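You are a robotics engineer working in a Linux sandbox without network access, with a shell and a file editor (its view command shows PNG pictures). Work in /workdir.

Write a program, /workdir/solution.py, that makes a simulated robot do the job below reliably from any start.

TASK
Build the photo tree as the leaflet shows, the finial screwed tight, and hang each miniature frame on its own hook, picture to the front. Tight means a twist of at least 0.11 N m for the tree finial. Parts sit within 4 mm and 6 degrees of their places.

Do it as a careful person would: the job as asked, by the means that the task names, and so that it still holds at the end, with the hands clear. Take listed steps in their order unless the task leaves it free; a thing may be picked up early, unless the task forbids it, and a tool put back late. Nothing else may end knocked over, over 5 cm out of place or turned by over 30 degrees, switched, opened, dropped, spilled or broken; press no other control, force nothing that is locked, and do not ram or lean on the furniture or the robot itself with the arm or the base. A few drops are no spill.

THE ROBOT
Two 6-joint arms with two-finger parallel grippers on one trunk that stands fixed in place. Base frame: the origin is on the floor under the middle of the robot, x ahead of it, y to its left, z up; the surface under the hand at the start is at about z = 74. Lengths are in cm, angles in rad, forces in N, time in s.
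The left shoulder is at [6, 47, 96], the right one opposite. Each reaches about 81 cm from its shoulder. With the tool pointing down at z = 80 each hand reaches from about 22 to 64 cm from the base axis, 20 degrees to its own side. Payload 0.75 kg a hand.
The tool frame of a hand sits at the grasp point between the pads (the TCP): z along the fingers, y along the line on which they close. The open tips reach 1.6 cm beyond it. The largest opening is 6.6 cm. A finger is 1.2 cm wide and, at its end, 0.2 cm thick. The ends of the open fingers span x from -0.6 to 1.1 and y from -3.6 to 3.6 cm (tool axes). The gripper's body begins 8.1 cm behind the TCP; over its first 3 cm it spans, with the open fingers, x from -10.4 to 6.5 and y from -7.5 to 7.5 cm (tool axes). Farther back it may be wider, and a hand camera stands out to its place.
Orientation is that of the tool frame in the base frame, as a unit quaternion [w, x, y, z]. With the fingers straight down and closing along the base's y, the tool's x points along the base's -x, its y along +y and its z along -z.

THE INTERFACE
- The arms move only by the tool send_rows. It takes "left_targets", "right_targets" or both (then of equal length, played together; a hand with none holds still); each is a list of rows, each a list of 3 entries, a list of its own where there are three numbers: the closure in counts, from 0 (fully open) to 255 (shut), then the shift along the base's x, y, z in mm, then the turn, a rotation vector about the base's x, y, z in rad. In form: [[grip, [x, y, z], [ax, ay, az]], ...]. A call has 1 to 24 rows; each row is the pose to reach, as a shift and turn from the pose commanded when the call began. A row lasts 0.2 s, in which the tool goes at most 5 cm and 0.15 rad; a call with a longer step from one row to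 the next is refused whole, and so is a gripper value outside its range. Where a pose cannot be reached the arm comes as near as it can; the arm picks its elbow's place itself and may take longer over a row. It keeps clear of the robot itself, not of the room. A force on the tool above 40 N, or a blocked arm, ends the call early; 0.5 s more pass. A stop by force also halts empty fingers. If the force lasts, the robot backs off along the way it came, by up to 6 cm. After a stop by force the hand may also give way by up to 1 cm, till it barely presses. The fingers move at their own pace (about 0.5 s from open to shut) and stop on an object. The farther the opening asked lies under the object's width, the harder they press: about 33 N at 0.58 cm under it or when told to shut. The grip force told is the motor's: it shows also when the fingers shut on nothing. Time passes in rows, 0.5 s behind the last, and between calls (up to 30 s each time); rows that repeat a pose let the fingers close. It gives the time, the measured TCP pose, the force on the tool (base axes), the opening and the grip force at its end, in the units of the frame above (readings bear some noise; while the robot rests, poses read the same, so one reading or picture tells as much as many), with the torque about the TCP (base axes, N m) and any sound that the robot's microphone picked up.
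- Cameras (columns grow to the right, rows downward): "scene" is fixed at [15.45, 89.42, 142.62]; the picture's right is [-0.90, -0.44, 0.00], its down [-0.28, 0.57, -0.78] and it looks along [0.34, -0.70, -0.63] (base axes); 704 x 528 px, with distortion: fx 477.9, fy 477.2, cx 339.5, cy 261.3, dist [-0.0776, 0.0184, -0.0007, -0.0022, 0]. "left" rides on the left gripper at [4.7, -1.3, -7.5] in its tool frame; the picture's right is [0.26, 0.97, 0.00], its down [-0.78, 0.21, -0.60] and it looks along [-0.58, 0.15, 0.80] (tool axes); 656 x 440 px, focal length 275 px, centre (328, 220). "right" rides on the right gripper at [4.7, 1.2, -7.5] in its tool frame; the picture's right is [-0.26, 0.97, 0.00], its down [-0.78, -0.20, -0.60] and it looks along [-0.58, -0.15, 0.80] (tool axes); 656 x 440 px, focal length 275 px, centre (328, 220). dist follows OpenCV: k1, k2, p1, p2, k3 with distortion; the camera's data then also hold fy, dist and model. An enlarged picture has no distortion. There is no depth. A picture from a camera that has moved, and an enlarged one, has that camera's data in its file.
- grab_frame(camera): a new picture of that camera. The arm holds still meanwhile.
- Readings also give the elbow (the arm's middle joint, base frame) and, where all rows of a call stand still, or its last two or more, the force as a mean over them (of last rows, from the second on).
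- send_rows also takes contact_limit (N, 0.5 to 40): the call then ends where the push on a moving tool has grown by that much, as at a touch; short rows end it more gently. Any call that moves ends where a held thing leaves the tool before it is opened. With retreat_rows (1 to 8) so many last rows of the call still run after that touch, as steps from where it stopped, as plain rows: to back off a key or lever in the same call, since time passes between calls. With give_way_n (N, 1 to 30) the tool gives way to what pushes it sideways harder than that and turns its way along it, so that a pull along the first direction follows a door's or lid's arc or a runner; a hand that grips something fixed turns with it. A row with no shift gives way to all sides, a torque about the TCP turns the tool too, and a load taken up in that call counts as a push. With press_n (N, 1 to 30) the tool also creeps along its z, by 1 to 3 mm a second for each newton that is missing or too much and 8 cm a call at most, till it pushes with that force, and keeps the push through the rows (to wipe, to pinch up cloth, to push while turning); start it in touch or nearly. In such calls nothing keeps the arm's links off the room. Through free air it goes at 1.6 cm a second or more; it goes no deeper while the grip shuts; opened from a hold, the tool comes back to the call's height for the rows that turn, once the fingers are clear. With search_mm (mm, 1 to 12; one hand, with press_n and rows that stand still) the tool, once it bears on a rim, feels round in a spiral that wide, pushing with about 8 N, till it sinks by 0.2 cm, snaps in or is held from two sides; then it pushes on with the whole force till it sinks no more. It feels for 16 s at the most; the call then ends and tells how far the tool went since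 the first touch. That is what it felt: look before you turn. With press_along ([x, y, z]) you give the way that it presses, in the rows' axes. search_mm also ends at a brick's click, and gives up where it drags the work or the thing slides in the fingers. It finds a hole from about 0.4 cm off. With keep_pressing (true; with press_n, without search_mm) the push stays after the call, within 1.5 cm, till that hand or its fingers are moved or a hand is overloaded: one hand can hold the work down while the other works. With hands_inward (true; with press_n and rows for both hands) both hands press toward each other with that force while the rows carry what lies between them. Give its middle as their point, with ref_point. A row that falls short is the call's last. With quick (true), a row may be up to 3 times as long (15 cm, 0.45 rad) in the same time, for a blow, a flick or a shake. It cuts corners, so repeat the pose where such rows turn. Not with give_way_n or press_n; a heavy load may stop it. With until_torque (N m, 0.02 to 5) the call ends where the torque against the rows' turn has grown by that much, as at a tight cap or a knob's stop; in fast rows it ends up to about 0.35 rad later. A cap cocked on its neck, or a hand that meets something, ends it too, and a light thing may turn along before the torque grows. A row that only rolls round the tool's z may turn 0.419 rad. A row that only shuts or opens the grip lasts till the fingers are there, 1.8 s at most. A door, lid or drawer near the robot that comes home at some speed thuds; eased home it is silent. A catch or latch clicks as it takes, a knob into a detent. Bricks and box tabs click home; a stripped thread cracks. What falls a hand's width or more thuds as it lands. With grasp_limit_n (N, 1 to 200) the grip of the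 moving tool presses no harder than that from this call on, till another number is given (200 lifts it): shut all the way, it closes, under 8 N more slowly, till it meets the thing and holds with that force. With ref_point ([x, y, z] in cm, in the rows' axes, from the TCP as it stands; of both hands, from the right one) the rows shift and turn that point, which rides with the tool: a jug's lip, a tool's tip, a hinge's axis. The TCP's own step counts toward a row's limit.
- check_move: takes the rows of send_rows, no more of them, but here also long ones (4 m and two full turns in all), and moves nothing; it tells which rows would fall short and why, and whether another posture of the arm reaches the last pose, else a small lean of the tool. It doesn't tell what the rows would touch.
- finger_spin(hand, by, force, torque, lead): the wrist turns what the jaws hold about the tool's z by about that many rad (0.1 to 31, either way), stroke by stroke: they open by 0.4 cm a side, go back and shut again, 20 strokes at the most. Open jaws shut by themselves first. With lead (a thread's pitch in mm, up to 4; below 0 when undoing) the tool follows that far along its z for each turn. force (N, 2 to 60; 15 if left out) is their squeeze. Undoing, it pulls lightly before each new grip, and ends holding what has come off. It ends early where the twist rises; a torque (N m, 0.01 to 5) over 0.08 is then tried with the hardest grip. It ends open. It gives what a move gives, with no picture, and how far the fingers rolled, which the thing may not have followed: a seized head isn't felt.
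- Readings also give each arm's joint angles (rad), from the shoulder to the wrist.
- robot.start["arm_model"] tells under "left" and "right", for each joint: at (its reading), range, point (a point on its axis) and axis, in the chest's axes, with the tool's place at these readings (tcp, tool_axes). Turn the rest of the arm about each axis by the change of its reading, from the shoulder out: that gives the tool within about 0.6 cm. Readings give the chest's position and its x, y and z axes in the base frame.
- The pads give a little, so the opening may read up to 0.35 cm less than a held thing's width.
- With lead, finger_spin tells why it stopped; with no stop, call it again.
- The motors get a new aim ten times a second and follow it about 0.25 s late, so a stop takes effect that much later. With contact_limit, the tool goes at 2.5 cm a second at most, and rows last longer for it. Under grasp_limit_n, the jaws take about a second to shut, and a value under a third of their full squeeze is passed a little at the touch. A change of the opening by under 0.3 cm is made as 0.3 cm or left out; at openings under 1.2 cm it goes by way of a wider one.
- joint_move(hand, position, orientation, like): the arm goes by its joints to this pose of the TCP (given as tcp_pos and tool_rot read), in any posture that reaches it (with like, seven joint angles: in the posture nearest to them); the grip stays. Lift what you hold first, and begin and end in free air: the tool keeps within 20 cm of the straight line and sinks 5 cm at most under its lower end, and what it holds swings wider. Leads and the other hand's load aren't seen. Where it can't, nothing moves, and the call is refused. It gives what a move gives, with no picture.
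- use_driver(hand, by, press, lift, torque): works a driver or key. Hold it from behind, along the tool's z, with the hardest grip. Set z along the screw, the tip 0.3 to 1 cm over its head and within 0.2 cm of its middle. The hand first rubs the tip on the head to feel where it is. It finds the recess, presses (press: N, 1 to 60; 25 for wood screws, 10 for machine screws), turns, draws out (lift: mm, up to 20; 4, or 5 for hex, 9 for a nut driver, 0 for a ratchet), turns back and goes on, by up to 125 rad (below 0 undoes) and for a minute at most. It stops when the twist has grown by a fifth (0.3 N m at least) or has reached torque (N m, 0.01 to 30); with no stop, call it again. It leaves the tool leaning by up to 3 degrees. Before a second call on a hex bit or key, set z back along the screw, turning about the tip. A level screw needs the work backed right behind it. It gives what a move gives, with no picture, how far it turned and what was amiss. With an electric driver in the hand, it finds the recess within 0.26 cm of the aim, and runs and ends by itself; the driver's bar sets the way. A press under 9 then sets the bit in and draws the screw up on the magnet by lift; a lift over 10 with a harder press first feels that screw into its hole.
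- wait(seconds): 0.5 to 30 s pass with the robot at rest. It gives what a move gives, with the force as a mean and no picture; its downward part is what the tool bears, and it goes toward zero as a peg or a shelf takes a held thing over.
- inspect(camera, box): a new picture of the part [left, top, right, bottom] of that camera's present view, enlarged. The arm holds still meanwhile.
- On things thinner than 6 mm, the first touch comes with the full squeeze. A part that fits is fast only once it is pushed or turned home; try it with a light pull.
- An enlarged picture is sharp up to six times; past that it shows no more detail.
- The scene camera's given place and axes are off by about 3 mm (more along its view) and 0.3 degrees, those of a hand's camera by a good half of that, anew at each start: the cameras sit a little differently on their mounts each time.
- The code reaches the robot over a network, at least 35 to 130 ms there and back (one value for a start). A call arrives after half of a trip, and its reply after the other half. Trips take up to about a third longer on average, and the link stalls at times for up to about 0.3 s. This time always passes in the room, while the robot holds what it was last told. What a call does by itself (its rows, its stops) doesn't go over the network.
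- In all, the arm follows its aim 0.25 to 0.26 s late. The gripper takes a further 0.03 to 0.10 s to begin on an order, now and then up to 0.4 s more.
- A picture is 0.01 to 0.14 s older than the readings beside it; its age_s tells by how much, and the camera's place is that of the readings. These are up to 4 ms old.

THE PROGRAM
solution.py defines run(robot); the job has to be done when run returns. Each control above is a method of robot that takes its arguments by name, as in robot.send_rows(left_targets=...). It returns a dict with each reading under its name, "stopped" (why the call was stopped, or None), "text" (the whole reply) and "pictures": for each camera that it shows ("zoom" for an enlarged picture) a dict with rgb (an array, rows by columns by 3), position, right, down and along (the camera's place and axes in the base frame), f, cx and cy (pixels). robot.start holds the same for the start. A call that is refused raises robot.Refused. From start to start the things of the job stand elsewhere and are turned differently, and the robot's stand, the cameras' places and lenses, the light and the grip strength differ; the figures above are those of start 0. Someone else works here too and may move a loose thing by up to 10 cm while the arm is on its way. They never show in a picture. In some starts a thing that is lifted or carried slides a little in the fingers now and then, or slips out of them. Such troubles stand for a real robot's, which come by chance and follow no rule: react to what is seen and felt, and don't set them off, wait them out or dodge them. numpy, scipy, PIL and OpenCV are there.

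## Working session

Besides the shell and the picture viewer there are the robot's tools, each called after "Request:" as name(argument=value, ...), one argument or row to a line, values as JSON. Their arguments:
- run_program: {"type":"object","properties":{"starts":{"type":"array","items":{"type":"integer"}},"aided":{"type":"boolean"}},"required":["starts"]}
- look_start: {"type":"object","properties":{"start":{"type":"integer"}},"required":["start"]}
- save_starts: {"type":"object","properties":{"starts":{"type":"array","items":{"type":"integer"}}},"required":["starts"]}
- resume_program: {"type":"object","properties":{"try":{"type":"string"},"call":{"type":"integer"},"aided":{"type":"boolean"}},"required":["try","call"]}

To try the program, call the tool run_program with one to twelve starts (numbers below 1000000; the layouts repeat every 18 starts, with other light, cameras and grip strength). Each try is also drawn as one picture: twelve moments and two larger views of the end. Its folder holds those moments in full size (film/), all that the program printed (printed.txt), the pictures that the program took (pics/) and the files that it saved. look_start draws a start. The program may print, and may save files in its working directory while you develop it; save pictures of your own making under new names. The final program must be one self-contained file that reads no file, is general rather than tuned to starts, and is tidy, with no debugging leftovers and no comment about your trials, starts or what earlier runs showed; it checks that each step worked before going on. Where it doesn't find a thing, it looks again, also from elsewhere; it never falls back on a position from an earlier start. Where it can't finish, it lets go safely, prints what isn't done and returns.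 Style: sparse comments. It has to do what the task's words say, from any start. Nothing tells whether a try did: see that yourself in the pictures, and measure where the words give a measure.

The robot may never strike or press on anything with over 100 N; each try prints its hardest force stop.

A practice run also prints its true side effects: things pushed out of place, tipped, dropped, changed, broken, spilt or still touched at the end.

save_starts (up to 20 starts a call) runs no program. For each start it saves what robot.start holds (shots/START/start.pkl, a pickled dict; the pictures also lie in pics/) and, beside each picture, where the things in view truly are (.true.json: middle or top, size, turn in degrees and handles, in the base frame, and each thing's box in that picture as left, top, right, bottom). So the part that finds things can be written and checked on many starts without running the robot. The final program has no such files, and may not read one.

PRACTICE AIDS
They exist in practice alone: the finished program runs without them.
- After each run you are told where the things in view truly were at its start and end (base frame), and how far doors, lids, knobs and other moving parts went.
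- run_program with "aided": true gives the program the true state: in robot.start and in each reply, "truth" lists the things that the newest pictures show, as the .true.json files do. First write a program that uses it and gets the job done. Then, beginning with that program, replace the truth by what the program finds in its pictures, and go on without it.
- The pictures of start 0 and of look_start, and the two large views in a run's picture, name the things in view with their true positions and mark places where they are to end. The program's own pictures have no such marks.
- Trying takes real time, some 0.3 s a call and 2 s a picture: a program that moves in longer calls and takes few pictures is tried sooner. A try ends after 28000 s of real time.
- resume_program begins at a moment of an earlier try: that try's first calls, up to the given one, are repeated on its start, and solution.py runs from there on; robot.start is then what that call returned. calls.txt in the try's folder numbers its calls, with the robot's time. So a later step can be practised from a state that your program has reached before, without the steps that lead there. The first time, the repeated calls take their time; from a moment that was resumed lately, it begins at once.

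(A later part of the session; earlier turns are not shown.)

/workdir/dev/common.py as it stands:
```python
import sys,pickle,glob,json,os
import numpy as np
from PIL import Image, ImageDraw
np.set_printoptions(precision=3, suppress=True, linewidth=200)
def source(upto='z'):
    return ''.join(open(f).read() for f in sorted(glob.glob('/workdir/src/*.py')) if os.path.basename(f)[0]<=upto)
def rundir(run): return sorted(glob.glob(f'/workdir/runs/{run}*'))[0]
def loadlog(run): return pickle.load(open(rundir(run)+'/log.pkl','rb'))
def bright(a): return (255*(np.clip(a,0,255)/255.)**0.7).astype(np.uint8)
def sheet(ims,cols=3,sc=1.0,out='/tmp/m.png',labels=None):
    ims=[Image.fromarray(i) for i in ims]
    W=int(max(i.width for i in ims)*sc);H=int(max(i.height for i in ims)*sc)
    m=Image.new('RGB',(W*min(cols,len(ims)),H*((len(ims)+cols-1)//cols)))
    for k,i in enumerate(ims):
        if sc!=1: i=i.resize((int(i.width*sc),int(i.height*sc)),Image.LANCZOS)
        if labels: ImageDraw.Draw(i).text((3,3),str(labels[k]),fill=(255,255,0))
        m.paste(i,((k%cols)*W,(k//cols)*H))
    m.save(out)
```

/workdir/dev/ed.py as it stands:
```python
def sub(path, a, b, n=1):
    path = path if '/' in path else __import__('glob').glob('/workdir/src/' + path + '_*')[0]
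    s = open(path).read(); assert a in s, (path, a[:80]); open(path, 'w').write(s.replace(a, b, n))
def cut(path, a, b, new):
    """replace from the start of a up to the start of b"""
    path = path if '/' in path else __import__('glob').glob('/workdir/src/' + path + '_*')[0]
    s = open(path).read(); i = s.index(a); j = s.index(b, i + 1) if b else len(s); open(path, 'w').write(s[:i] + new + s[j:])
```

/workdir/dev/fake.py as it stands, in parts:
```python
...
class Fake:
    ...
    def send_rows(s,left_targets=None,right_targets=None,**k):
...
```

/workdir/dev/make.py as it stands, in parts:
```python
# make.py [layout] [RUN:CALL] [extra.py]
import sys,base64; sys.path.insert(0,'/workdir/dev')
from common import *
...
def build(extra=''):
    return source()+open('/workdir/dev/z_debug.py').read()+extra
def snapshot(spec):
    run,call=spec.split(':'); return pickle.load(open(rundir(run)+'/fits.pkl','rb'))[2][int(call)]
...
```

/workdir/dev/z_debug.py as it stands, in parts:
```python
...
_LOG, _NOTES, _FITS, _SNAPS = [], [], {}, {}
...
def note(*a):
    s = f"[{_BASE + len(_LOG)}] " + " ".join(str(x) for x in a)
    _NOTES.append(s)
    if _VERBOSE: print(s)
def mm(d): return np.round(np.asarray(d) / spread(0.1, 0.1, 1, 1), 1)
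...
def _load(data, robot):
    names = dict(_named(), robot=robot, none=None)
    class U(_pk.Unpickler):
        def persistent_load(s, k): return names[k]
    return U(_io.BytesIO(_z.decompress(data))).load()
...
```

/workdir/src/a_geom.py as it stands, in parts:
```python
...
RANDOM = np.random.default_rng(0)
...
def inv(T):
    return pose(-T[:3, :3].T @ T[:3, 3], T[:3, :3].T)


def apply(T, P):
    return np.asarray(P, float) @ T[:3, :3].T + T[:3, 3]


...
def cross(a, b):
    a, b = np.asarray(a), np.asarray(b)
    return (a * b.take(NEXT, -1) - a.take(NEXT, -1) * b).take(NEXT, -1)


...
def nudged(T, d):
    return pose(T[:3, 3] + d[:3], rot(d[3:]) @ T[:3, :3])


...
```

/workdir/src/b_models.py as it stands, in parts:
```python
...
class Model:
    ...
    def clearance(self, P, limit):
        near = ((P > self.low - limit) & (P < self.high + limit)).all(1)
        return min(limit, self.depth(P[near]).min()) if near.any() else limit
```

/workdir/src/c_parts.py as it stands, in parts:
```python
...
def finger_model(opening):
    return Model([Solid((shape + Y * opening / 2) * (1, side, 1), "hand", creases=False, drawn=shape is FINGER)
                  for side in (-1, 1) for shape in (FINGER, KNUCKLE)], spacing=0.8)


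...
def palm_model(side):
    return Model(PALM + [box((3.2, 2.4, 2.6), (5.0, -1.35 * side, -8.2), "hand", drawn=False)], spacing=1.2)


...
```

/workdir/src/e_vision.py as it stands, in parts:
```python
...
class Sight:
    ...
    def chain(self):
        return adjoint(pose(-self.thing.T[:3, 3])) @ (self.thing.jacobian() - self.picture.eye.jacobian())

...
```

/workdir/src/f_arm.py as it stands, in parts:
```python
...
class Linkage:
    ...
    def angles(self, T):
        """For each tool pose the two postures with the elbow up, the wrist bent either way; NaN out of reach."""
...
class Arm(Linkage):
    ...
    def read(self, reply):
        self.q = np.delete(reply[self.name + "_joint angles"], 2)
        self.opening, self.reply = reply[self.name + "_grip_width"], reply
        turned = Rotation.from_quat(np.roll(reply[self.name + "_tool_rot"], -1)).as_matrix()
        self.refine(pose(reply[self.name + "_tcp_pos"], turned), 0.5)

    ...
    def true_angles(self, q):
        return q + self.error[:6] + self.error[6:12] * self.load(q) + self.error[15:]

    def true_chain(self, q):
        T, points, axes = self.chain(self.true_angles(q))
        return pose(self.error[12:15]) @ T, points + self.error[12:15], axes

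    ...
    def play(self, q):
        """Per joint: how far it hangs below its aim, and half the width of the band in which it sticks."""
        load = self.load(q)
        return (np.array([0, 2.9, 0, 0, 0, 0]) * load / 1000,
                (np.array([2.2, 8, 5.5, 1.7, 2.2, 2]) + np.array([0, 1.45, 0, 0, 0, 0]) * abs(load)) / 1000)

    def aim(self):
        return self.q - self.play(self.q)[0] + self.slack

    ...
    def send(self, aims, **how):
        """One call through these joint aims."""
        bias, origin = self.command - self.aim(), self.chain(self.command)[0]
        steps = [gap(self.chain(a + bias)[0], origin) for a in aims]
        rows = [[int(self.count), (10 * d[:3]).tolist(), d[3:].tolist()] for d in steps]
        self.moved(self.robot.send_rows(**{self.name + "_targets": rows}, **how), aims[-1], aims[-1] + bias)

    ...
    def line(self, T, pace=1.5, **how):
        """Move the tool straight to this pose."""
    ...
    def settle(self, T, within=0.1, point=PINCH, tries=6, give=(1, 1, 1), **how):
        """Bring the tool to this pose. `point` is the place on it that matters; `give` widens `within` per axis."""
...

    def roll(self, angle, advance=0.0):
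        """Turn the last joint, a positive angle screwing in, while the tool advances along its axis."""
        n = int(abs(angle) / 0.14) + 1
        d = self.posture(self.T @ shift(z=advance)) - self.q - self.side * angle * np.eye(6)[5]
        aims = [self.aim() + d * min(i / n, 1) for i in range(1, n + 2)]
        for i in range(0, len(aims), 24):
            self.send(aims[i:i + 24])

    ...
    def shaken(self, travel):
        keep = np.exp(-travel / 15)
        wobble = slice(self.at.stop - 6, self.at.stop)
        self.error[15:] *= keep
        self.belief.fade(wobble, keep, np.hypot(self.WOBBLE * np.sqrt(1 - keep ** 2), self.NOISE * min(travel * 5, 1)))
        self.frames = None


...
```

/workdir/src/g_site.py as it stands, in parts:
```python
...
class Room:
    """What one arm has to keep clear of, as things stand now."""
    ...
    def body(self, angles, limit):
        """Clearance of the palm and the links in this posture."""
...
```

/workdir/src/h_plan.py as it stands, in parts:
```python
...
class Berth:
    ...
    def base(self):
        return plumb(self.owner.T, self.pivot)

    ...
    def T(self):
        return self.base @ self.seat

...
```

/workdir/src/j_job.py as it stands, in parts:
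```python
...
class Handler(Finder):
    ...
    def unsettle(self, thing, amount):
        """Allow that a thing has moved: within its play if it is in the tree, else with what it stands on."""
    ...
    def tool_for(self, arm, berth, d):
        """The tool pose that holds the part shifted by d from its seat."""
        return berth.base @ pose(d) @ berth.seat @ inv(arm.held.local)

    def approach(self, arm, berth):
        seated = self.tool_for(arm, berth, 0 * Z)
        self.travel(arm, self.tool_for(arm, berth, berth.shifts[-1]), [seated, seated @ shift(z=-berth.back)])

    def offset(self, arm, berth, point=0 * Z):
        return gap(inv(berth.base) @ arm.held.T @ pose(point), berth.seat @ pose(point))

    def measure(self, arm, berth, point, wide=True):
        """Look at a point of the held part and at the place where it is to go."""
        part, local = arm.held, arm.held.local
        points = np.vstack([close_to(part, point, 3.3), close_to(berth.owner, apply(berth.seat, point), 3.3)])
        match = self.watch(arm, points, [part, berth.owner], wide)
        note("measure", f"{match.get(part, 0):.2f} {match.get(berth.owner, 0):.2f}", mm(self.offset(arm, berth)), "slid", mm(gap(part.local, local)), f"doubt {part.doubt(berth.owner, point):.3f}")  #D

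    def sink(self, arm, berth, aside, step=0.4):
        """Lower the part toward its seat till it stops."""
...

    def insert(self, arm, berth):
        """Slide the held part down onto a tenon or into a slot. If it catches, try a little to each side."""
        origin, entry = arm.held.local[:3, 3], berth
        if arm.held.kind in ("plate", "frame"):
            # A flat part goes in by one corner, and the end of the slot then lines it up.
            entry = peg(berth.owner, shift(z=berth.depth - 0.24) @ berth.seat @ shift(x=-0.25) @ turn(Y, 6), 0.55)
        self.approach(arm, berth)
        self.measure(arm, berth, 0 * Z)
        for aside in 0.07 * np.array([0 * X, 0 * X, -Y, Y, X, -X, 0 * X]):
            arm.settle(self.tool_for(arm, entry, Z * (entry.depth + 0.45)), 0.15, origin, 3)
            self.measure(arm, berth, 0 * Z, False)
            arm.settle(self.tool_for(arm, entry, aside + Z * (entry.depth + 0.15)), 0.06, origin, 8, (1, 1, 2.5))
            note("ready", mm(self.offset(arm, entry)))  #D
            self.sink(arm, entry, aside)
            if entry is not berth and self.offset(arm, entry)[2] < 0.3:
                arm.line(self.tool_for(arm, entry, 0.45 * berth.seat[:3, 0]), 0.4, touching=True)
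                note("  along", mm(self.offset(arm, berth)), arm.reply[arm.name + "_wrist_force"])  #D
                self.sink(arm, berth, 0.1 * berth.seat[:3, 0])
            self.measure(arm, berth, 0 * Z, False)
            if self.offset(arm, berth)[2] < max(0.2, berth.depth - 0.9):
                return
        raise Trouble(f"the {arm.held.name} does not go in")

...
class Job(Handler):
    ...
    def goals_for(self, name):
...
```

```bash
cd /workdir; cat > dev/x_plate.py <<'E'

def _script(job):
    arm = next(a for a in job.arms if a.held); part = arm.held; berth = job.goals_for("plate")[0]; res = []; depth = berth.depth
    for trial in range(8):
        job.approach(arm, berth); job.measure(arm, berth, 0 * Z)
        arm.settle(job.tool_for(arm, berth, Z * (depth + 0.45)), 0.15, part.local[:3, 3], 3)
        job.measure(arm, berth, 0 * Z, False)
        arm.settle(job.tool_for(arm, berth, Z * (depth + 0.15)), 0.06, part.local[:3, 3], 8, (1, 1, 2.5))
        note("ready", mm(job.offset(arm, berth)))
        r = job.robot.send_rows(**{arm.name + "_targets": [[int(arm.count), [0, 0, 0], [0, 0, 0]]] * 4}, press_n=8, search_mm=4, press_along=[0, 0, -1])
        note(r["stopped"], r["text"][:400].replace("\n", " | "))
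        arm.read(r); arm.shaken(1); arm.command = arm.aim()
        job.measure(arm, berth, 0 * Z, False)
        o = job.offset(arm, berth)[:3]; res.append(round(o[2], 2))
        arm.line(job.tool_for(arm, berth, o * (1, 1, 0) + Z * 2.8), 0.8)
        arm.line(job.tool_for(arm, berth, Z * 4.5 + RANDOM.normal(size=3) * (0.5, 0.5, 0)))
        arm.astray = True
    print(res)
E
python3 dev/make.py 035_start6:379 dev/x_plate.py
```

```text
(no output)
```

Request:
resume_program(
  try="035_start6",
  call=379,
)

```text
start 6: the program ran to its end; ended at 775 s after 113 calls; force stops 0; side effects: pt plate is still touched; picture: runs/038_start6/film.png
truly, at the start (base frame, cm): plain trunk piece middle [62.6, 17.3, 79.1], turned -94.0 degrees; long branch middle [53.5, 36.6, 77.5], turned -4.0 degrees; plain trunk piece middle [55.6, 17.8, 79.1], turned -94.0 degrees; middle branch middle [57.0, 30.3, 77.5], turned -4.0 degrees; threaded trunk piece middle [48.6, 18.3, 78.8], turned -94.0 degrees; short branch middle [68.7, 11.5, 75.7], turned 97.0 degrees; title plate middle [42.7, -35.6, 76.0], turned -87.0 degrees; red miniature frame middle [51.2, -35.2, 78.6], turned -87.0 degrees; blue miniature frame middle [59.3, -26.6, 78.6], turned -87.0 degrees; green miniature frame middle [51.5, -43.5, 78.6], turned -87.0 degrees; yellow miniature frame middle [59.6, -34.9, 78.6], turned -87.0 degrees; white miniature frame middle [60.0, -43.1, 78.6], turned -87.0 degrees; purple miniature frame middle [50.8, -27.0, 78.6], turned -87.0 degrees; tree finial middle [39.8, 19.7, 76.1], turned 14.0 degrees; miniature board middle [50.2, -35.3, 74.8], turned -87.0 degrees; tree foot middle [55.0, -3.0, 75.8], turned -90.0 degrees
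truly, at the end (base frame, cm): plain trunk piece middle [37.3, 3.5, 88.0], turned -68.0 degrees; long branch middle [36.5, 3.2, 84.0], turned -68.0 degrees; plain trunk piece middle [37.3, 3.5, 80.5], turned -68.0 degrees; middle branch middle [36.5, 3.2, 91.5], turned -68.0 degrees; threaded trunk piece middle [37.3, 3.5, 95.2], turned -69.0 degrees; short branch middle [36.5, 3.1, 99.0], turned -68.0 degrees; title plate middle [33.4, 2.1, 78.0], turned -68.0 degrees; red miniature frame middle [51.1, -35.2, 78.6], turned -88.0 degrees; blue miniature frame middle [59.3, -26.5, 78.6], turned -88.0 degrees; green miniature frame middle [51.5, -43.5, 78.6], turned -88.0 degrees; yellow miniature frame middle [59.6, -34.8, 78.6], turned -88.0 degrees; white miniature frame middle [60.0, -43.1, 78.6], turned -88.0 degrees; purple miniature frame middle [50.8, -26.9, 78.6], turned -88.0 degrees; tree finial middle [39.7, 19.9, 76.1], turned 15.0 degrees; tree foot middle [37.3, 3.5, 75.8], turned -68.0 degrees; branch board middle [52.6, 27.9, 75.4], turned -94.0 degrees
CRASH moved:941 < send:948 < drive:987 < line:999 < settle:1016 < _script:2416 <run_path>.Stopped: the right arm fell short
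calls 113 wall 370 cpu 13
```

```bash
cd /workdir; cut -c1-330 runs/038_start6/notes.txt | grep -A2 ready | head -40
```

```text
[390] ready [-0.6 -0.1  9.   0.5  0.3 -0.1]
[391] None t: 600.9 | left_tcp_pos: [16.33, 38.46, 96.91] | left_tool_rot: [0.266, 0.328, 0.901, -0.1] | left_wrist_force: [1.4, -0.4, 0.0] | left_mean force: [1.2, -0.57, 0.27] | left_ft_torque: [-0.03, 0.0, 0.0] | left_grip_width: 3.72 | left_grip_force: 0.0 | left_joint angles: [0.616, -1.293, 0.0, 2.74, 0.056, 1.122, -0.093]
[392] measure 0.77 0.63 [-1.3 -0.5  5.8 -3.8  3.5  1.3] slid [ 1.5 -0.2 -3.2 -0.1  6.   0.2] doubt 0.061
--
[408] ready [0.5 0.3 9.4 0.3 0.1 0.2]
[409] stopped in row 4 (right hand): it sank and bears again, or is held from two sides; the commanded pose is now the measured one t: 622.8 | left_tcp_pos: [16.33, 38.46, 96.92] | left_tool_rot: [0.266, 0.328, 0.901, -0.1] | left_wrist_force: [0.8, -1.4, -0.1] | left_mean force: [0.65, -0.29, -0.18] | left_ft_torque: [0.01, -0.
[410] measure 0.79 0.73 [ 0.3  0.4  0.5 -1.   0.7 -0.4] slid [ 0.4 -0.1 -0.7  0.1  1.8 -0.1] doubt 0.062
--
[423] ready [-0.2  0.   8.8  0.1 -0.3 -0.5]
[424] None t: 659.1 | left_tcp_pos: [16.33, 38.46, 96.92] | left_tool_rot: [0.266, 0.328, 0.901, -0.1] | left_wrist_force: [0.2, -0.2, -0.3] | left_mean force: [0.39, -0.18, 0.1] | left_ft_torque: [0.0, -0.05, -0.01] | left_grip_width: 3.72 | left_grip_force: 0.1 | left_joint angles: [0.616, -1.293, 0.0, 2.74, 0.056, 1.122, -0.0
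[425] measure 0.77 0.51 [ 1.4 -4.4  3.2 -2.8  0.4 -1.3] slid [-0.5 -0.1 -3.8  0.4  6.6 -0.5] doubt 0.065
--
[440] ready [-0.4  0.1 10.  -0.1  0.1  0.3]
[441] stopped in row 4 (right hand): it sank and bears again, or is held from two sides; the commanded pose is now the measured one t: 687.9 | left_tcp_pos: [16.33, 38.46, 96.93] | left_tool_rot: [0.267, 0.328, 0.901, -0.1] | left_wrist_force: [-0.5, -0.8, 0.0] | left_mean force: [0.15, 0.02, 0.08] | left_ft_torque: [0.01, -0.03
[442] measure 0.94 0.57 [-0.3 -3.   2.2  1.9  0.  -2.7] slid [-0.3  0.1 -0.3 -0.  -0.4  0. ] doubt 0.063
--
[453] ready [-0.6  0.1  9.  -0.  -0.1  0.2]
[454] stopped in row 4 (right hand): it sank and bears again, or is held from two sides; the commanded pose is now the measured one t: 713.9 | left_tcp_pos: [16.33, 38.46, 96.93] | left_tool_rot: [0.267, 0.327, 0.901, -0.1] | left_wrist_force: [0.3, 0.1, 0.6] | left_mean force: [0.06, -0.02, -0.01] | left_ft_torque: [-0.02, -0.0
[455] measure 0.38 0.88 [-1.7  2.1  4.2  3.2  4.6 -2.9] slid [-0.9  0.1 -1.2 -0.2 -0.3  0.2] doubt 0.073
--
[468] ready [-0.3  0.5 10.   0.4  0.2  0.1]
[469] stopped in row 4 (right hand): it sank and bears again, or is held from two sides; the commanded pose is now the measured one t: 746.0 | left_tcp_pos: [16.33, 38.46, 96.93] | left_tool_rot: [0.267, 0.327, 0.901, -0.1] | left_wrist_force: [0.0, 0.4, -0.4] | left_mean force: [0.05, -0.03, 0.03] | left_ft_torque: [0.03, -0.03
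[470] measure 0.49 0.80 [ 0.   3.6  2.8 -0.2  0.7  1. ] slid [-1.8 -0.1 -0.8  0.4  2.2 -0.3] doubt 0.111
--
[481] ready [ 0.3  0.2  8.5 -0.1 -0.2 -0.3]
[482] stopped in row 4 (right hand): it sank and bears again, or is held from two sides; the commanded pose is now the measured one t: 763.5 | left_tcp_pos: [16.33, 38.46, 96.93] | left_tool_rot: [0.267, 0.327, 0.901, -0.1] | left_wrist_force: [-0.2, -0.5, -0.5] | left_mean force: [0.11, 0.05, -0.07] | left_ft_torque: [0.04, 0.0
[483] measure 0.83 0.82 [-1.2  1.9  2.6  0.8  0.   0.4] slid [-0.1 -0.1  0.2  0.1 -0.2 -0.1] doubt 0.128
```

```bash
cd /workdir; cat > /tmp/e.py <<'E'
import sys; sys.path.insert(0,'/workdir/dev')
from ed import *
sub('f','''    def roll(self''','''    def urge(self, d, point):
        """Push a point of the tool aside by the light joints alone, so that the arm keeps pressing down."""
        _, points, axes = self.true_chain(self.q)
        J = np.vstack([cross(axes, apply(self.T, point) - points).T * np.c_[1, 1, 0.3].T, 5 * axes.T]) * (1, 0, 0, 1, 1, 1)
        self.send([self.aim() + np.linalg.pinv(J)[:, :3] @ d] * 2)

    def roll(self''')
cut('j','            if entry is not berth and self.offset','            self.measure(arm, berth, 0 * Z, False)\n            if self.offset(arm, berth)[2] < max','''            if entry is not berth:
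                self.coax(arm, berth, entry)
''')
sub('j','''    def insert(self''','''    def coax(self, arm, berth, entry):
        """Nudge a flat part across its slot till the lower corner drops in, then along it to the end, and straighten it."""
        origin, along = arm.held.local[:3, 3], berth.seat[:3, 0]
        for _ in range(7):
            self.measure(arm, berth, 0 * Z, False)
            miss = self.offset(arm, entry)[:3]
            if miss[2] > 0.42:
                arm.urge(-0.25 * np.sign(miss[1]) * berth.base[:3, 1], origin)
            elif miss @ along < 0.2:
                arm.urge(0.3 * berth.T[:3, 0], origin)
            else:
                self.sink(arm, entry, 0.35 * along)
                return self.sink(arm, berth, 0.05 * along)

    def insert(self''')
E
python3 /tmp/e.py
cat > dev/x_plate.py <<'E'

def _script(job):
    arm = next(a for a in job.arms if a.held); part = arm.held; berth = job.goals_for("plate")[0]; res = []
    for trial in range(10):
        n0, k = len(_LOG), len(_NOTES)
        try: job.insert(arm, berth); ok = 1
        except Trouble: ok = -1
        res.append(ok * sum("ready" in l for l in _NOTES[k:]))
        o = job.offset(arm, berth)[:3]
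        arm.line(job.tool_for(arm, berth, o * (1, 1, 0) + Z * 2.8), 0.8)
        arm.line(job.tool_for(arm, berth, Z * 3.5 + RANDOM.normal(size=3) * (0.5, 0.5, 0)))
    print(res)
E
python3 dev/make.py 035_start6:379 dev/x_plate.py
```

```text
(no output)
```

Request:
resume_program(
  try="035_start6",
  call=379,
)

```text
start 6: the program ran to its end; ended at 956 s after 308 calls; force stops 0; side effects: pt plate is still touched; picture: runs/039_start6/film.png
truly, at the start (base frame, cm): plain trunk piece middle [62.6, 17.3, 79.1], turned -94.0 degrees; long branch middle [53.5, 36.6, 77.5], turned -4.0 degrees; plain trunk piece middle [55.6, 17.8, 79.1], turned -94.0 degrees; middle branch middle [57.0, 30.3, 77.5], turned -4.0 degrees; threaded trunk piece middle [48.6, 18.3, 78.8], turned -94.0 degrees; short branch middle [68.7, 11.5, 75.7], turned 97.0 degrees; title plate middle [42.7, -35.6, 76.0], turned -87.0 degrees; red miniature frame middle [51.2, -35.2, 78.6], turned -87.0 degrees; blue miniature frame middle [59.3, -26.6, 78.6], turned -87.0 degrees; green miniature frame middle [51.5, -43.5, 78.6], turned -87.0 degrees; yellow miniature frame middle [59.6, -34.9, 78.6], turned -87.0 degrees; white miniature frame middle [60.0, -43.1, 78.6], turned -87.0 degrees; purple miniature frame middle [50.8, -27.0, 78.6], turned -87.0 degrees; tree finial middle [39.8, 19.7, 76.1], turned 14.0 degrees; miniature board middle [50.2, -35.3, 74.8], turned -87.0 degrees; tree foot middle [55.0, -3.0, 75.8], turned -90.0 degrees
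truly, at the end (base frame, cm): plain trunk piece middle [38.1, 6.4, 88.0], turned -62.0 degrees; long branch middle [37.3, 6.0, 84.0], turned -62.0 degrees; plain trunk piece middle [38.0, 6.4, 80.5], turned -62.0 degrees; middle branch middle [37.3, 6.0, 91.5], turned -62.0 degrees; threaded trunk piece middle [38.1, 6.4, 95.2], turned -62.0 degrees; short branch middle [37.3, 5.9, 99.0], turned -62.0 degrees; title plate middle [34.3, 4.2, 80.2], turned -62.0 degrees; red miniature frame middle [51.1, -35.2, 78.6], turned -88.0 degrees; blue miniature frame middle [59.3, -26.5, 78.6], turned -88.0 degrees; green miniature frame middle [51.5, -43.5, 78.6], turned -88.0 degrees; yellow miniature frame middle [59.6, -34.8, 78.6], turned -88.0 degrees; white miniature frame middle [60.0, -43.1, 78.6], turned -88.0 degrees; purple miniature frame middle [50.8, -26.9, 78.6], turned -88.0 degrees; tree finial middle [39.7, 19.9, 76.1], turned 15.0 degrees; tree foot middle [38.0, 6.4, 75.8], turned -62.0 degrees; branch board middle [52.6, 27.9, 75.4], turned -94.0 degrees
[1, 1, 1, 1, 1, 1, 1, 1, 1, 1]
calls 308 wall 680 cpu 33
```

```bash
cd /workdir; sed 's/slid.*//' runs/039_start6/notes.txt | cut -c1-100 | head -64
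```

```text
[383] measure 0.82 0.71 [-4.1 -1.7 28.9  0.5  0.5 -0.7] 
[386] measure 0.81 0.74 [-1.9 -0.7 16.  -0.4  6.1 -0.1] 
[394] ready [ 1.  -0.7  5.8 -0.3 -0.2  0.1]
[395]   down [-2.9  2.   7.   0.5  0.4 -0.2] [-4.3, -10.9, 6.1]
[396]   down [-2.8  1.   5.3  0.2 -0.3  0.9] [-0.9, -3.2, 5.2]
[397]   down [-2.2  1.7  5.7  0.4  0.5 -0.2] [1.3, 4.7, 5.6]
[398]   down [-1.9  1.2  5.2  0.6 -0.3  0.7] [1.5, 9.3, 6.5]
[399] measure 0.81 0.73 [-4.9  1.  11.2  0.3  5.5  0.6] 
[401] measure 0.83 0.71 [-4.3  0.2 10.9  0.1  4.8  0.9] 
[403] measure 0.80 0.53 [-0.5 -0.5  8.7 -0.3  5.2 -1. ] 
[405] WEAK [('foot', array([0.18]))]
[407] measure 0.79 0.59 [ 0.3 -0.1  6.6 -0.6  4.1 -2.1] 
[408]   down [ 2.8 -0.2  0.   0.   1.1 -0.8] [3.8, 15.1, -6.4]
[409]   down [ 2.8  0.2 -0.3 -0.2  0.6 -0.6] [-8.7, -16.5, 7.7]
[410]   down [ 1.1  0.   0.7 -0.5  0.3 -1. ] [-5.7, -15.7, 6.3]
[411]   down [ 0.4  1.3  0.1  0.2 -0.2 -0.3] [-4.5, -8.9, 9.1]
[412] measure 0.79 0.71 [-0.3  0.5  0.9 -0.6 -0.  -0.7] 
[417] measure 0.82 0.64 [-1.6  0.5 30.5  1.8  0.6 -1.1] 
[420] measure 0.81 0.73 [-3.4  0.2 14.8 -0.   6.2  0. ] 
[421] ready [ 0.2 -0.3  7.8  0.2 -0.1  0.1]
[422]   down [ 0.1 -1.   5.7 -0.2 -0.3  0. ] [-5.2, -11.4, 7.5]
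[423]   down [-1.4  0.2  1.2 -0.   0.3 -0.3] [-2.7, -4.3, 5.1]
[424]   down [-1.9  0.7  0.3  0.2  0.7 -0.3] [-4.3, -0.5, 7.9]
[425] measure 0.78 0.67 [-4.6  0.4  6.3 -0.8  6.7 -0.5] 
[427] measure 0.78 0.64 [-4.3  0.2  6.  -1.1  6.5 -0.6] 
[429] measure 0.77 0.64 [-4.1  0.3  5.8 -1.2  6.4 -0.8] 
[431] measure 0.78 0.53 [ 0.2 -0.5  3.4 -2.7  5.3 -1.1] 
[432]   down [ 3.4  0.4 -3.2  0.4  0.1 -0.2] [0.5, 6.2, 6.9]
[433]   down [ 1.7 -0.1 -1.3 -0.2 -0.3 -0.3] [-0.1, -11.0, 6.2]
[434]   down [ 1.5  0.2 -1.7  0.1 -0.6 -0.2] [-7.0, -18.0, 15.3]
[435] measure 0.77 0.75 [ 0.3  0.1 -0.3 -0.3 -0.6 -0.2] 
[440] measure 0.75 0.53 [ 0.5  0.8 28.1 -1.   0.   0.5] 
[444] measure 0.81 0.65 [-3.4 -0.7 13.4  2.7  6.2 -0.6] 
[451] ready [ 0.3 -0.9  6.8 -0.  -0.1  0.2]
[452]   down [ 0.1  2.8  6.8  0.3  0.2 -0.4] [-3.3, -11.6, 5.0]
[453]   down [-1.8  0.8  5.1  0.5 -0.2  0.3] [0.3, 0.4, 4.1]
[454]   down [-1.8  0.9  5.1  0.6 -0.3  0.5] [-0.1, 4.8, 7.4]
[455]   down [-1.8  1.1  5.3  0.6  0.1  0.6] [0.3, 4.5, 8.3]
[456] measure 0.81 0.62 [-5.2  1.2 11.4  0.7  6.2  0.2] 
[458] measure 0.82 0.61 [-4.8  0.6 11.4  0.4  6.  -0.1] 
[460] measure 0.80 0.39 [-1.7 -0.8  8.   0.4  5.9 -1.5] 
[462] measure 0.80 0.36 [-1.  -0.9  7.7  0.4  5.7 -1.5] 
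[464] WEAK [('foot', array([0.16]))]
[466] measure 0.76 0.56 [ 0.2 -0.2  5.8  0.2  4.8 -2. ] 
[467]   down [ 3.1 -0.2 -1.4  0.3  0.4 -0.3] [2.8, 13.6, -7.8]
[468]   down [ 3.2  0.1 -1.5  0.2  0.5 -0.3] [-7.6, -11.6, 8.8]
[469]   down [ 1.6 -0.1 -0.8 -0.2 -0.6 -0.3] [-8.3, -19.8, 10.8]
[470]   down [ 0.4  1.5 -0.8  0.6 -0.2 -0. ] [-6.8, -4.7, 13.4]
[471] measure 0.80 0.70 [-0.2  0.5  0.1 -0.9 -0.2 -0.4] 
[476] measure 0.84 0.73 [-0.4  1.7 32.1  2.  -0.1 -0.3] 
[480] measure 0.82 0.78 [-3.1  0.4 14.8  0.3  5.7 -0. ] 
[486] ready [ 0.1  0.6  7.6  0.1 -0.3 -0. ]
[487]   down [-1.3  1.5  6.   0.4  0.7  0.1] [-0.3, 2.9, 4.8]
[488]   down [-0.9  0.5  5.3  0.3 -0.2  0.2] [-3.1, -8.1, 7.6]
[489]   down [-1.7  1.8  5.5  0.6 -0.3  0.6] [-2.9, -6.3, 9.4]
[490] measure 0.81 0.76 [-4.8  1.8 11.2  0.4  5.8  0.5] 
[492] measure 0.82 0.77 [-4.9  1.9 11.3  0.5  6.   0.2] 
[494] measure 0.80 0.60 [-3.  -0.5  9.2 -0.2  5.2 -0.4] 
[496] measure 0.80 0.51 [-0.9 -0.3  7.5 -0.4  5.8 -1.6] 
[498] measure 0.79 0.40 [ 0.5 -0.6  6.9 -0.6  5.4 -1.7] 
[499]   down [ 2.8  0.5 -2.9  0.3  0.1 -0.4] [-3.0, 3.6, 7.7]
[500]   down [ 2.7  0.7 -3.1  0.7  0.4  0. ] [-1.5, 4.5, 8.8]
[501]   down [ 1.8  0.1 -1.2 -0.2 -0.  -0.1] [0.7, -9.0, 6.6]
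[502]   down [ 1.3  0.5 -1.8  0.5 -0.3 -0. ] [-5.3, -10.7, 15.3]
```

```bash
cd /workdir; cat > /tmp/e.py <<'E'
import sys; sys.path.insert(0,'/workdir/dev')
from ed import *
sub('j','''        for _ in range(7):
            self.measure(arm, berth, 0 * Z, False)
''','''        for _ in range(7):
            self.unsettle(berth.owner, 0.15)
            self.measure(arm, berth, 0 * Z, False)
''')
E
python3 /tmp/e.py; grep -v candidate runs/035_start6/notes.txt | awk -F'[][]' '$2>=651 && $2<=760' | cut -c1-260 | head -50
cat > /tmp/q.py <<'E'
import sys; sys.path.insert(0,'/workdir/dev')
from make import *; import types
exec(build())
base,log=0,loadlog('035_start6')[1]
job=_load(snapshot('035_start6:651'),types.SimpleNamespace())
for c in range(650,658):
    n,k,d=log[c-1]
    print(c,n,{a:(len(b) if isinstance(b,list) else b) for a,b in k.items()}, d.get('left_joint angles'), d.get('left_tcp_pos'), d.get('left_wrist_force'), d.get('right_tcp_pos'))
n,k,d=log[653]; print(d['text'][:700])
for r in k['left_targets']: print(r[0],np.round(r[1]),np.round(r[2],2))
E
python3 /tmp/q.py
```

```text
[651] left plate 0.78 [-0.   0.4  0.   2.8 -0.1  0.6]
[651] SNAP finial
[651] plan finial left goal [ 1.    0.    0.    0.    0.5  -0.87] 2.3
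[654] ASTRAY [-0.1   0.4  -0.2   0.08  0.07 -0.02] [0.62 0.52 1.26 0.23 1.62 0.19] stopped in row 18 (left hand): the force on the tool passed its limit at 47 N (the readings are from after the stop); the commanded pose is now the measured one
[654] TROUBLE Stopped('stopped in row 18 (left hand): the force on the tool passed its limit at 47 N (the readings are from after the stop); the commanded pose is now the measured one') 
[654] SNAP trouble
[659] tree [-11.39   5.42] [ 0.6  -0.27 -2.41] [0.73 0.85 0.85]
[660] review {}
[661] review {}
[661] SNAP finial
[661] plan finial left goal [ 1.    0.    0.    0.    0.59 -0.81] 3.3
[666] confirm finial 0.73 [ 0.1  0.1 -0.3]
[671] confirm finial 0.74 [ 0.   0.1 -0. ]
[673] gripped finial 2.45 2.56 [-0.9 -0.7  0.6  0.  -0.1 -0.2]
[677] in hand finial 0.77 [ 0.3 -1.3 -0.5  0.   0.1 -0. ]
[677] SNAP finial in hand
[677] plan finial left goal [ 1.   -0.   -0.    0.    0.58 -0.81] 1.5
[682] measure 0.83 9.00 [-2.7 -3.8 20.6 -0.7  0.7  0.1] slid [-0.3 -0.2  0.2  0.3 -0.1  0.2] doubt 0.092
[685] measure 0.85 9.00 [ 0.2  1.6  7.8 -0.3  0.4  0.2] slid [ 0.1  0.  -0.  -0.  -0.2  0.3] doubt 0.080
[689] ready [ 0.1  0.3  5.6  0.3 -0.3 -0.4]
[690]   down [-2.5  2.   5.2  0.7  0.3 -0.1] [9.8, -14.8, 16.1]
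[691]   down [ 1.9  1.5  5.4  0.7 -0.9 -0.4] [2.3, -2.7, 12.9]
[692] measure 0.85 9.00 [ 1.8  1.   5.9 -0.7 -0.8 -0.4] slid [-0.3 -0.  -0.3  0.1 -1.4  0.1] doubt 0.085
[696] measure 0.85 9.00 [ 0.7 -0.3  6.4 -0.4  0.6  0.3] slid [ 0.  -0.  -0.   0.1 -0.1  0. ] doubt 0.087
[699] ready [ 0.3 -0.   6.7  0.  -0.   0. ]
[700]   down [-1.1 -0.2  6.4  0.2 -0.1 -0.3] [12.2, -18.6, 8.6]
[701]   down [-1.4  0.3  5.8  0.4 -0.3  0.2] [-7.8, 12.5, 2.9]
[702] measure 0.84 9.00 [-0.6  1.8  6.  -0.7 -0.4  0. ] slid [-0.2 -0.  -0.3  0.1 -1.4  0.1] doubt 0.087
[706] measure 0.85 9.00 [ 1.7  0.9  6.8 -0.4  0.1 -0.1] slid [-0.  -0.   0.1  0.  -0.   0.1] doubt 0.087
[709] ready [ 0.4 -0.   6.8  0.3 -0.1 -0.1]
[710]   down [0.1 0.9 3.1 0.1 0.1 0. ] [2.3, -4.2, 4.7]
[711]   down [ 0.7 -0.1 -0.6 -0.3 -0.1  0.2] [12.7, -20.0, 4.1]
[712]   down [ 0.6  0.3 -7.1 -0.2  0.1 -0.1] [13.6, -21.3, 3.4]
[713] measure 0.81 9.00 [ 2.2  1.  -6.7  0.  -0.1 -0.2] slid [ 0.1  0.  -0.   0.1  0.   0. ] doubt 0.104
[717] WEAK [('finial', array([0.09, 0.03]))]
[719] tree [-0.07 -0.06] [ 0.76  0.   -4.57] [0.14 0.3  0.35]
[721] tree [-0.02 -0.01] [ 0.71  0.22 -2.89] [0.31 0.41 0.41]
[723] tree [-0.02 -0.03] [ 0.68  0.26 -3.16] [0.21 0.43 0.43]
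[725] WEAK [('finial', array([0.32, 0.25]))]
[727] tree [-0.01 -0.12] [ 0.81  0.26 -3.09] [0.36 0.41 0.76]
[729] WEAK [('finial', array([0.38, 0.3 ]))]
[729] TROUBLE Missing(<<run_path>.Thing object at 0x7f94e54aafc0>) finial
[729] SNAP trouble
[734] tree [-0.06 -0.05] [ 0.88  0.3  -3.16] [0.75 0.86 0.88]
[735] review {}
[736] review {}
[736] RELOCATE finial
[745] rests ['9:0.61', '92:0.89', '90:0.88', '103:0.78', '162:0.60', '99:0.80'] 2
[745] pinned finial [ 48.7 -21.6  75.3] -136 93 [0.94, 0.87]
[745] SNAP finial
650 grab_frame {'camera': 'right'} None None None None
651 inspect {'camera': 'right', 'box': 4} None None None None
652 send_rows {'right_targets': 24} [0.616, -1.295, 0.0, 2.74, 0.056, 1.122, -0.091] [16.34, 38.44, 96.94] [0.6, 0.0, 0.0] [6.32, -14.85, 105.71]
653 send_rows {'right_targets': 12} [0.616, -1.295, 0.0, 2.74, 0.056, 1.122, -0.091] [16.34, 38.44, 96.94] [0.1, 0.3, 0.1] [8.51, -33.73, 96.83]
654 send_rows {'left_targets': 24} [0.623, 0.518, 0.0, 1.258, 0.227, 1.616, 0.192] [39.57, 17.36, 94.15] [2.3, 1.4, 5.2] [8.44, -33.77, 96.72]
655 send_rows {'left_targets': 2} [0.623, 0.518, 0.0, 1.25, 0.227, 1.625, 0.199] [39.6, 17.32, 94.4] [-6.8, 6.2, 1.7] [8.44, -33.77, 96.71]
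656 send_rows {'left_targets': 7} [0.623, 0.527, 0.0, 1.117, 0.227, 1.738, 0.225] [40.29, 16.91, 97.82] [-7.9, 5.6, -1.0] [8.44, -33.77, 96.7]
657 joint_move {'hand': 'left', 'position': 3, 'orientation': 4, 'like': 7} [0.623, 0.527, 0.0, 1.117, 0.227, 1.742, 0.225] [40.26, 16.95, 97.84] [-0.4, -0.2, 0.7] [8.44, -33.77, 96.7]
t: 969.3
left_tcp_pos: [39.57, 17.36, 94.15]
left_tool_rot: [-0.159, 0.201, 0.965, -0.055]
left_wrist_force: [2.3, 1.4, 5.2]
left_ft_torque: [-0.59, -0.15, -0.1]
left_grip_width: 4.1
left_grip_force: 0.0
left_joint angles: [0.623, 0.518, 0.0, 1.258, 0.227, 1.616, 0.192]
left_elbow: [22.3, 35.29, 119.1]
right_tcp_pos: [8.44, -33.77, 96.72]
right_tool_rot: [0.227, -0.613, 0.733, 0.188]
right_wrist_force: [1.2, -1.2, 2.6]
right_ft_torque: [-0.27, 0.07, 0.04]
right_grip_width: 6.59
right_grip_force: 0.0
right_joint angles: [1.363, -1.316, 0.0, 2.756, 0.019, 1.103, -0.035]
right_elbow: [0.3, -73.9, 109.3]
left joints allow a turn about the tool's z of: [3.142, -2.793]
chest position: [-0.02, 0.0,
94 [ 0. -1. -0.] [0.01 0.02 0.  ]
94 [  9. -11.  20.] [0.03 0.09 0.02]
94 [ 20. -23.  37.] [0.06 0.16 0.04]
94 [ 34. -38.  51.] [0.09 0.23 0.06]
94 [ 51. -55.  61.] [0.11 0.29 0.08]
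94 [ 70. -72.  66.] [0.14 0.36 0.1 ]
94 [ 88. -90.  67.] [0.17 0.42 0.12]
94 [ 107. -107.   63.] [0.19 0.48 0.14]
94 [ 127. -125.   56.] [0.22 0.54 0.16]
94 [ 144. -140.   46.] [0.24 0.6  0.17]
94 [ 160. -155.   32.] [0.27 0.65 0.19]
94 [ 176. -168.   15.] [0.3  0.7  0.21]
94 [ 191. -181.   -4.] [0.32 0.75 0.23]
94 [ 204. -193.  -27.] [0.35 0.81 0.24]
94 [ 214. -201.  -47.] [0.37 0.85 0.26]
94 [ 222. -208.  -69.] [0.39 0.89 0.27]
94 [ 229. -214.  -92.] [0.41 0.93 0.29]
94 [ 235. -219. -116.] [0.44 0.97 0.3 ]
94 [ 238. -223. -141.] [0.46 1.01 0.31]
94 [ 239. -223. -148.] [0.46 1.02 0.32]
94 [ 239. -224. -151.] [0.47 1.02 0.32]
94 [ 239. -224. -151.] [0.47 1.02 0.32]
94 [ 239. -224. -151.] [0.47 1.02 0.32]
94 [ 239. -224. -151.] [0.47 1.02 0.32]
```

```bash
cd /workdir; C=4 S=0.6 python3 dev/show.py 035_start6 681 682 685 692 702 706 713 716; cat >> /tmp/q.py <<'E'
arm=job.left
job.right.q=np.delete(log[652][2]['right_joint angles'],2); job.right.frames=None
room=Room(job,arm); T0=arm.chain(arm.command)[0]
for r in k['left_targets'][8:22]:
    T=nudged(T0,np.r_[np.array(r[1])/10,r[2]]); q=arm.angles(T)[0]; q=q+arm.play(q)[0]; qt=arm.true_angles(q); Tt=arm.chain(qt)[0]
    print(np.round(Tt[:3,3],1), 'body %.2f'%room.body(qt,5), 'palm %.2f'%room.clearance(palm_model(1),Tt,5), 'fing %.2f'%room.clearance(finger_model(4.1),Tt,5), np.round(apply(inv(Tt),apply(job.parts['threaded trunk'].T,Z*8.5)),1), np.round(apply(inv(Tt),apply(job.parts['short'].T,np.array([-5,0,2.6]))),1),np.round(apply(inv(Tt),apply(job.parts['middle'].T,np.array([-9.5,0,2.6]))),1))
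E
python3 /tmp/q.py | tail -14
```

```text
[ 30.1  27.  102. ] body 5.00 palm 5.00 fing 5.00 [-17.  -12.8   2.6] [-13.1  -9.6   2.2] [-9.4 -7.1  9.6]
[ 31.8  25.5 100.9] body 5.00 palm 5.00 fing 5.00 [-14.7 -12.5   0.5] [-10.9  -9.2   0.3] [-7.6 -6.6  8. ]
[33.3 24.  99.3] body 5.00 palm 5.00 fing 4.93 [-12.2 -12.   -1.7] [-8.5 -8.7 -1.6] [-5.8 -6.   6.2]
[34.8 22.5 97.5] body 3.67 palm 3.67 fing 3.10 [ -9.7 -11.5  -3.9] [-6.  -8.1 -3.6] [-3.8 -5.4  4.4]
[36.1 21.2 95.4] body 1.59 palm 1.59 fing 1.79 [ -7.1 -11.   -6.2] [-3.5 -7.5 -5.7] [-1.8 -4.8  2.4]
[37.3 20.1 93. ] body -0.35 palm -0.35 fing 1.02 [ -4.3 -10.4  -8.5] [-0.9 -6.8 -7.8] [ 0.3 -4.1  0.4]
[38.2 19.3 90.9] body -1.40 palm -1.40 fing 0.06 [ -2.1  -9.8 -10.4] [ 1.3 -6.2 -9.5] [ 2.  -3.5 -1.3]
[38.9 18.6 88.6] body -0.52 palm -0.52 fing 0.16 [  0.2  -9.3 -12.3] [  3.4  -5.6 -11.3] [ 3.7 -3.  -3. ]
[39.4 18.  86.2] body 0.43 palm 0.43 fing -0.08 [  2.5  -8.7 -14.2] [  5.6  -5.  -13. ] [ 5.5 -2.4 -4.7]
[39.9 17.5 83.7] body -0.14 palm -0.14 fing 0.89 [  4.8  -8.1 -16.1] [  7.9  -4.4 -14.7] [ 7.3 -1.8 -6.4]
[40.1 17.2 81.1] body -0.61 palm -0.61 fing 1.14 [  7.2  -7.5 -18. ] [ 10.1  -3.7 -16.5] [ 9.1 -1.2 -8.2]
[40.1 17.2 80.4] body -0.44 palm -0.44 fing 1.01 [  7.8  -7.3 -18.5] [ 10.7  -3.5 -16.9] [ 9.6 -1.  -8.7]
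[40.2 17.2 80.1] body -0.39 palm -0.39 fing 0.88 [  8.1  -7.2 -18.7] [ 11.   -3.5 -17.1] [ 9.8 -0.9 -8.9]
[40.2 17.2 80.1] body -0.39 palm -0.39 fing 0.88 [  8.1  -7.2 -18.7] [ 11.   -3.5 -17.1] [ 9.8 -0.9 -8.9]
```

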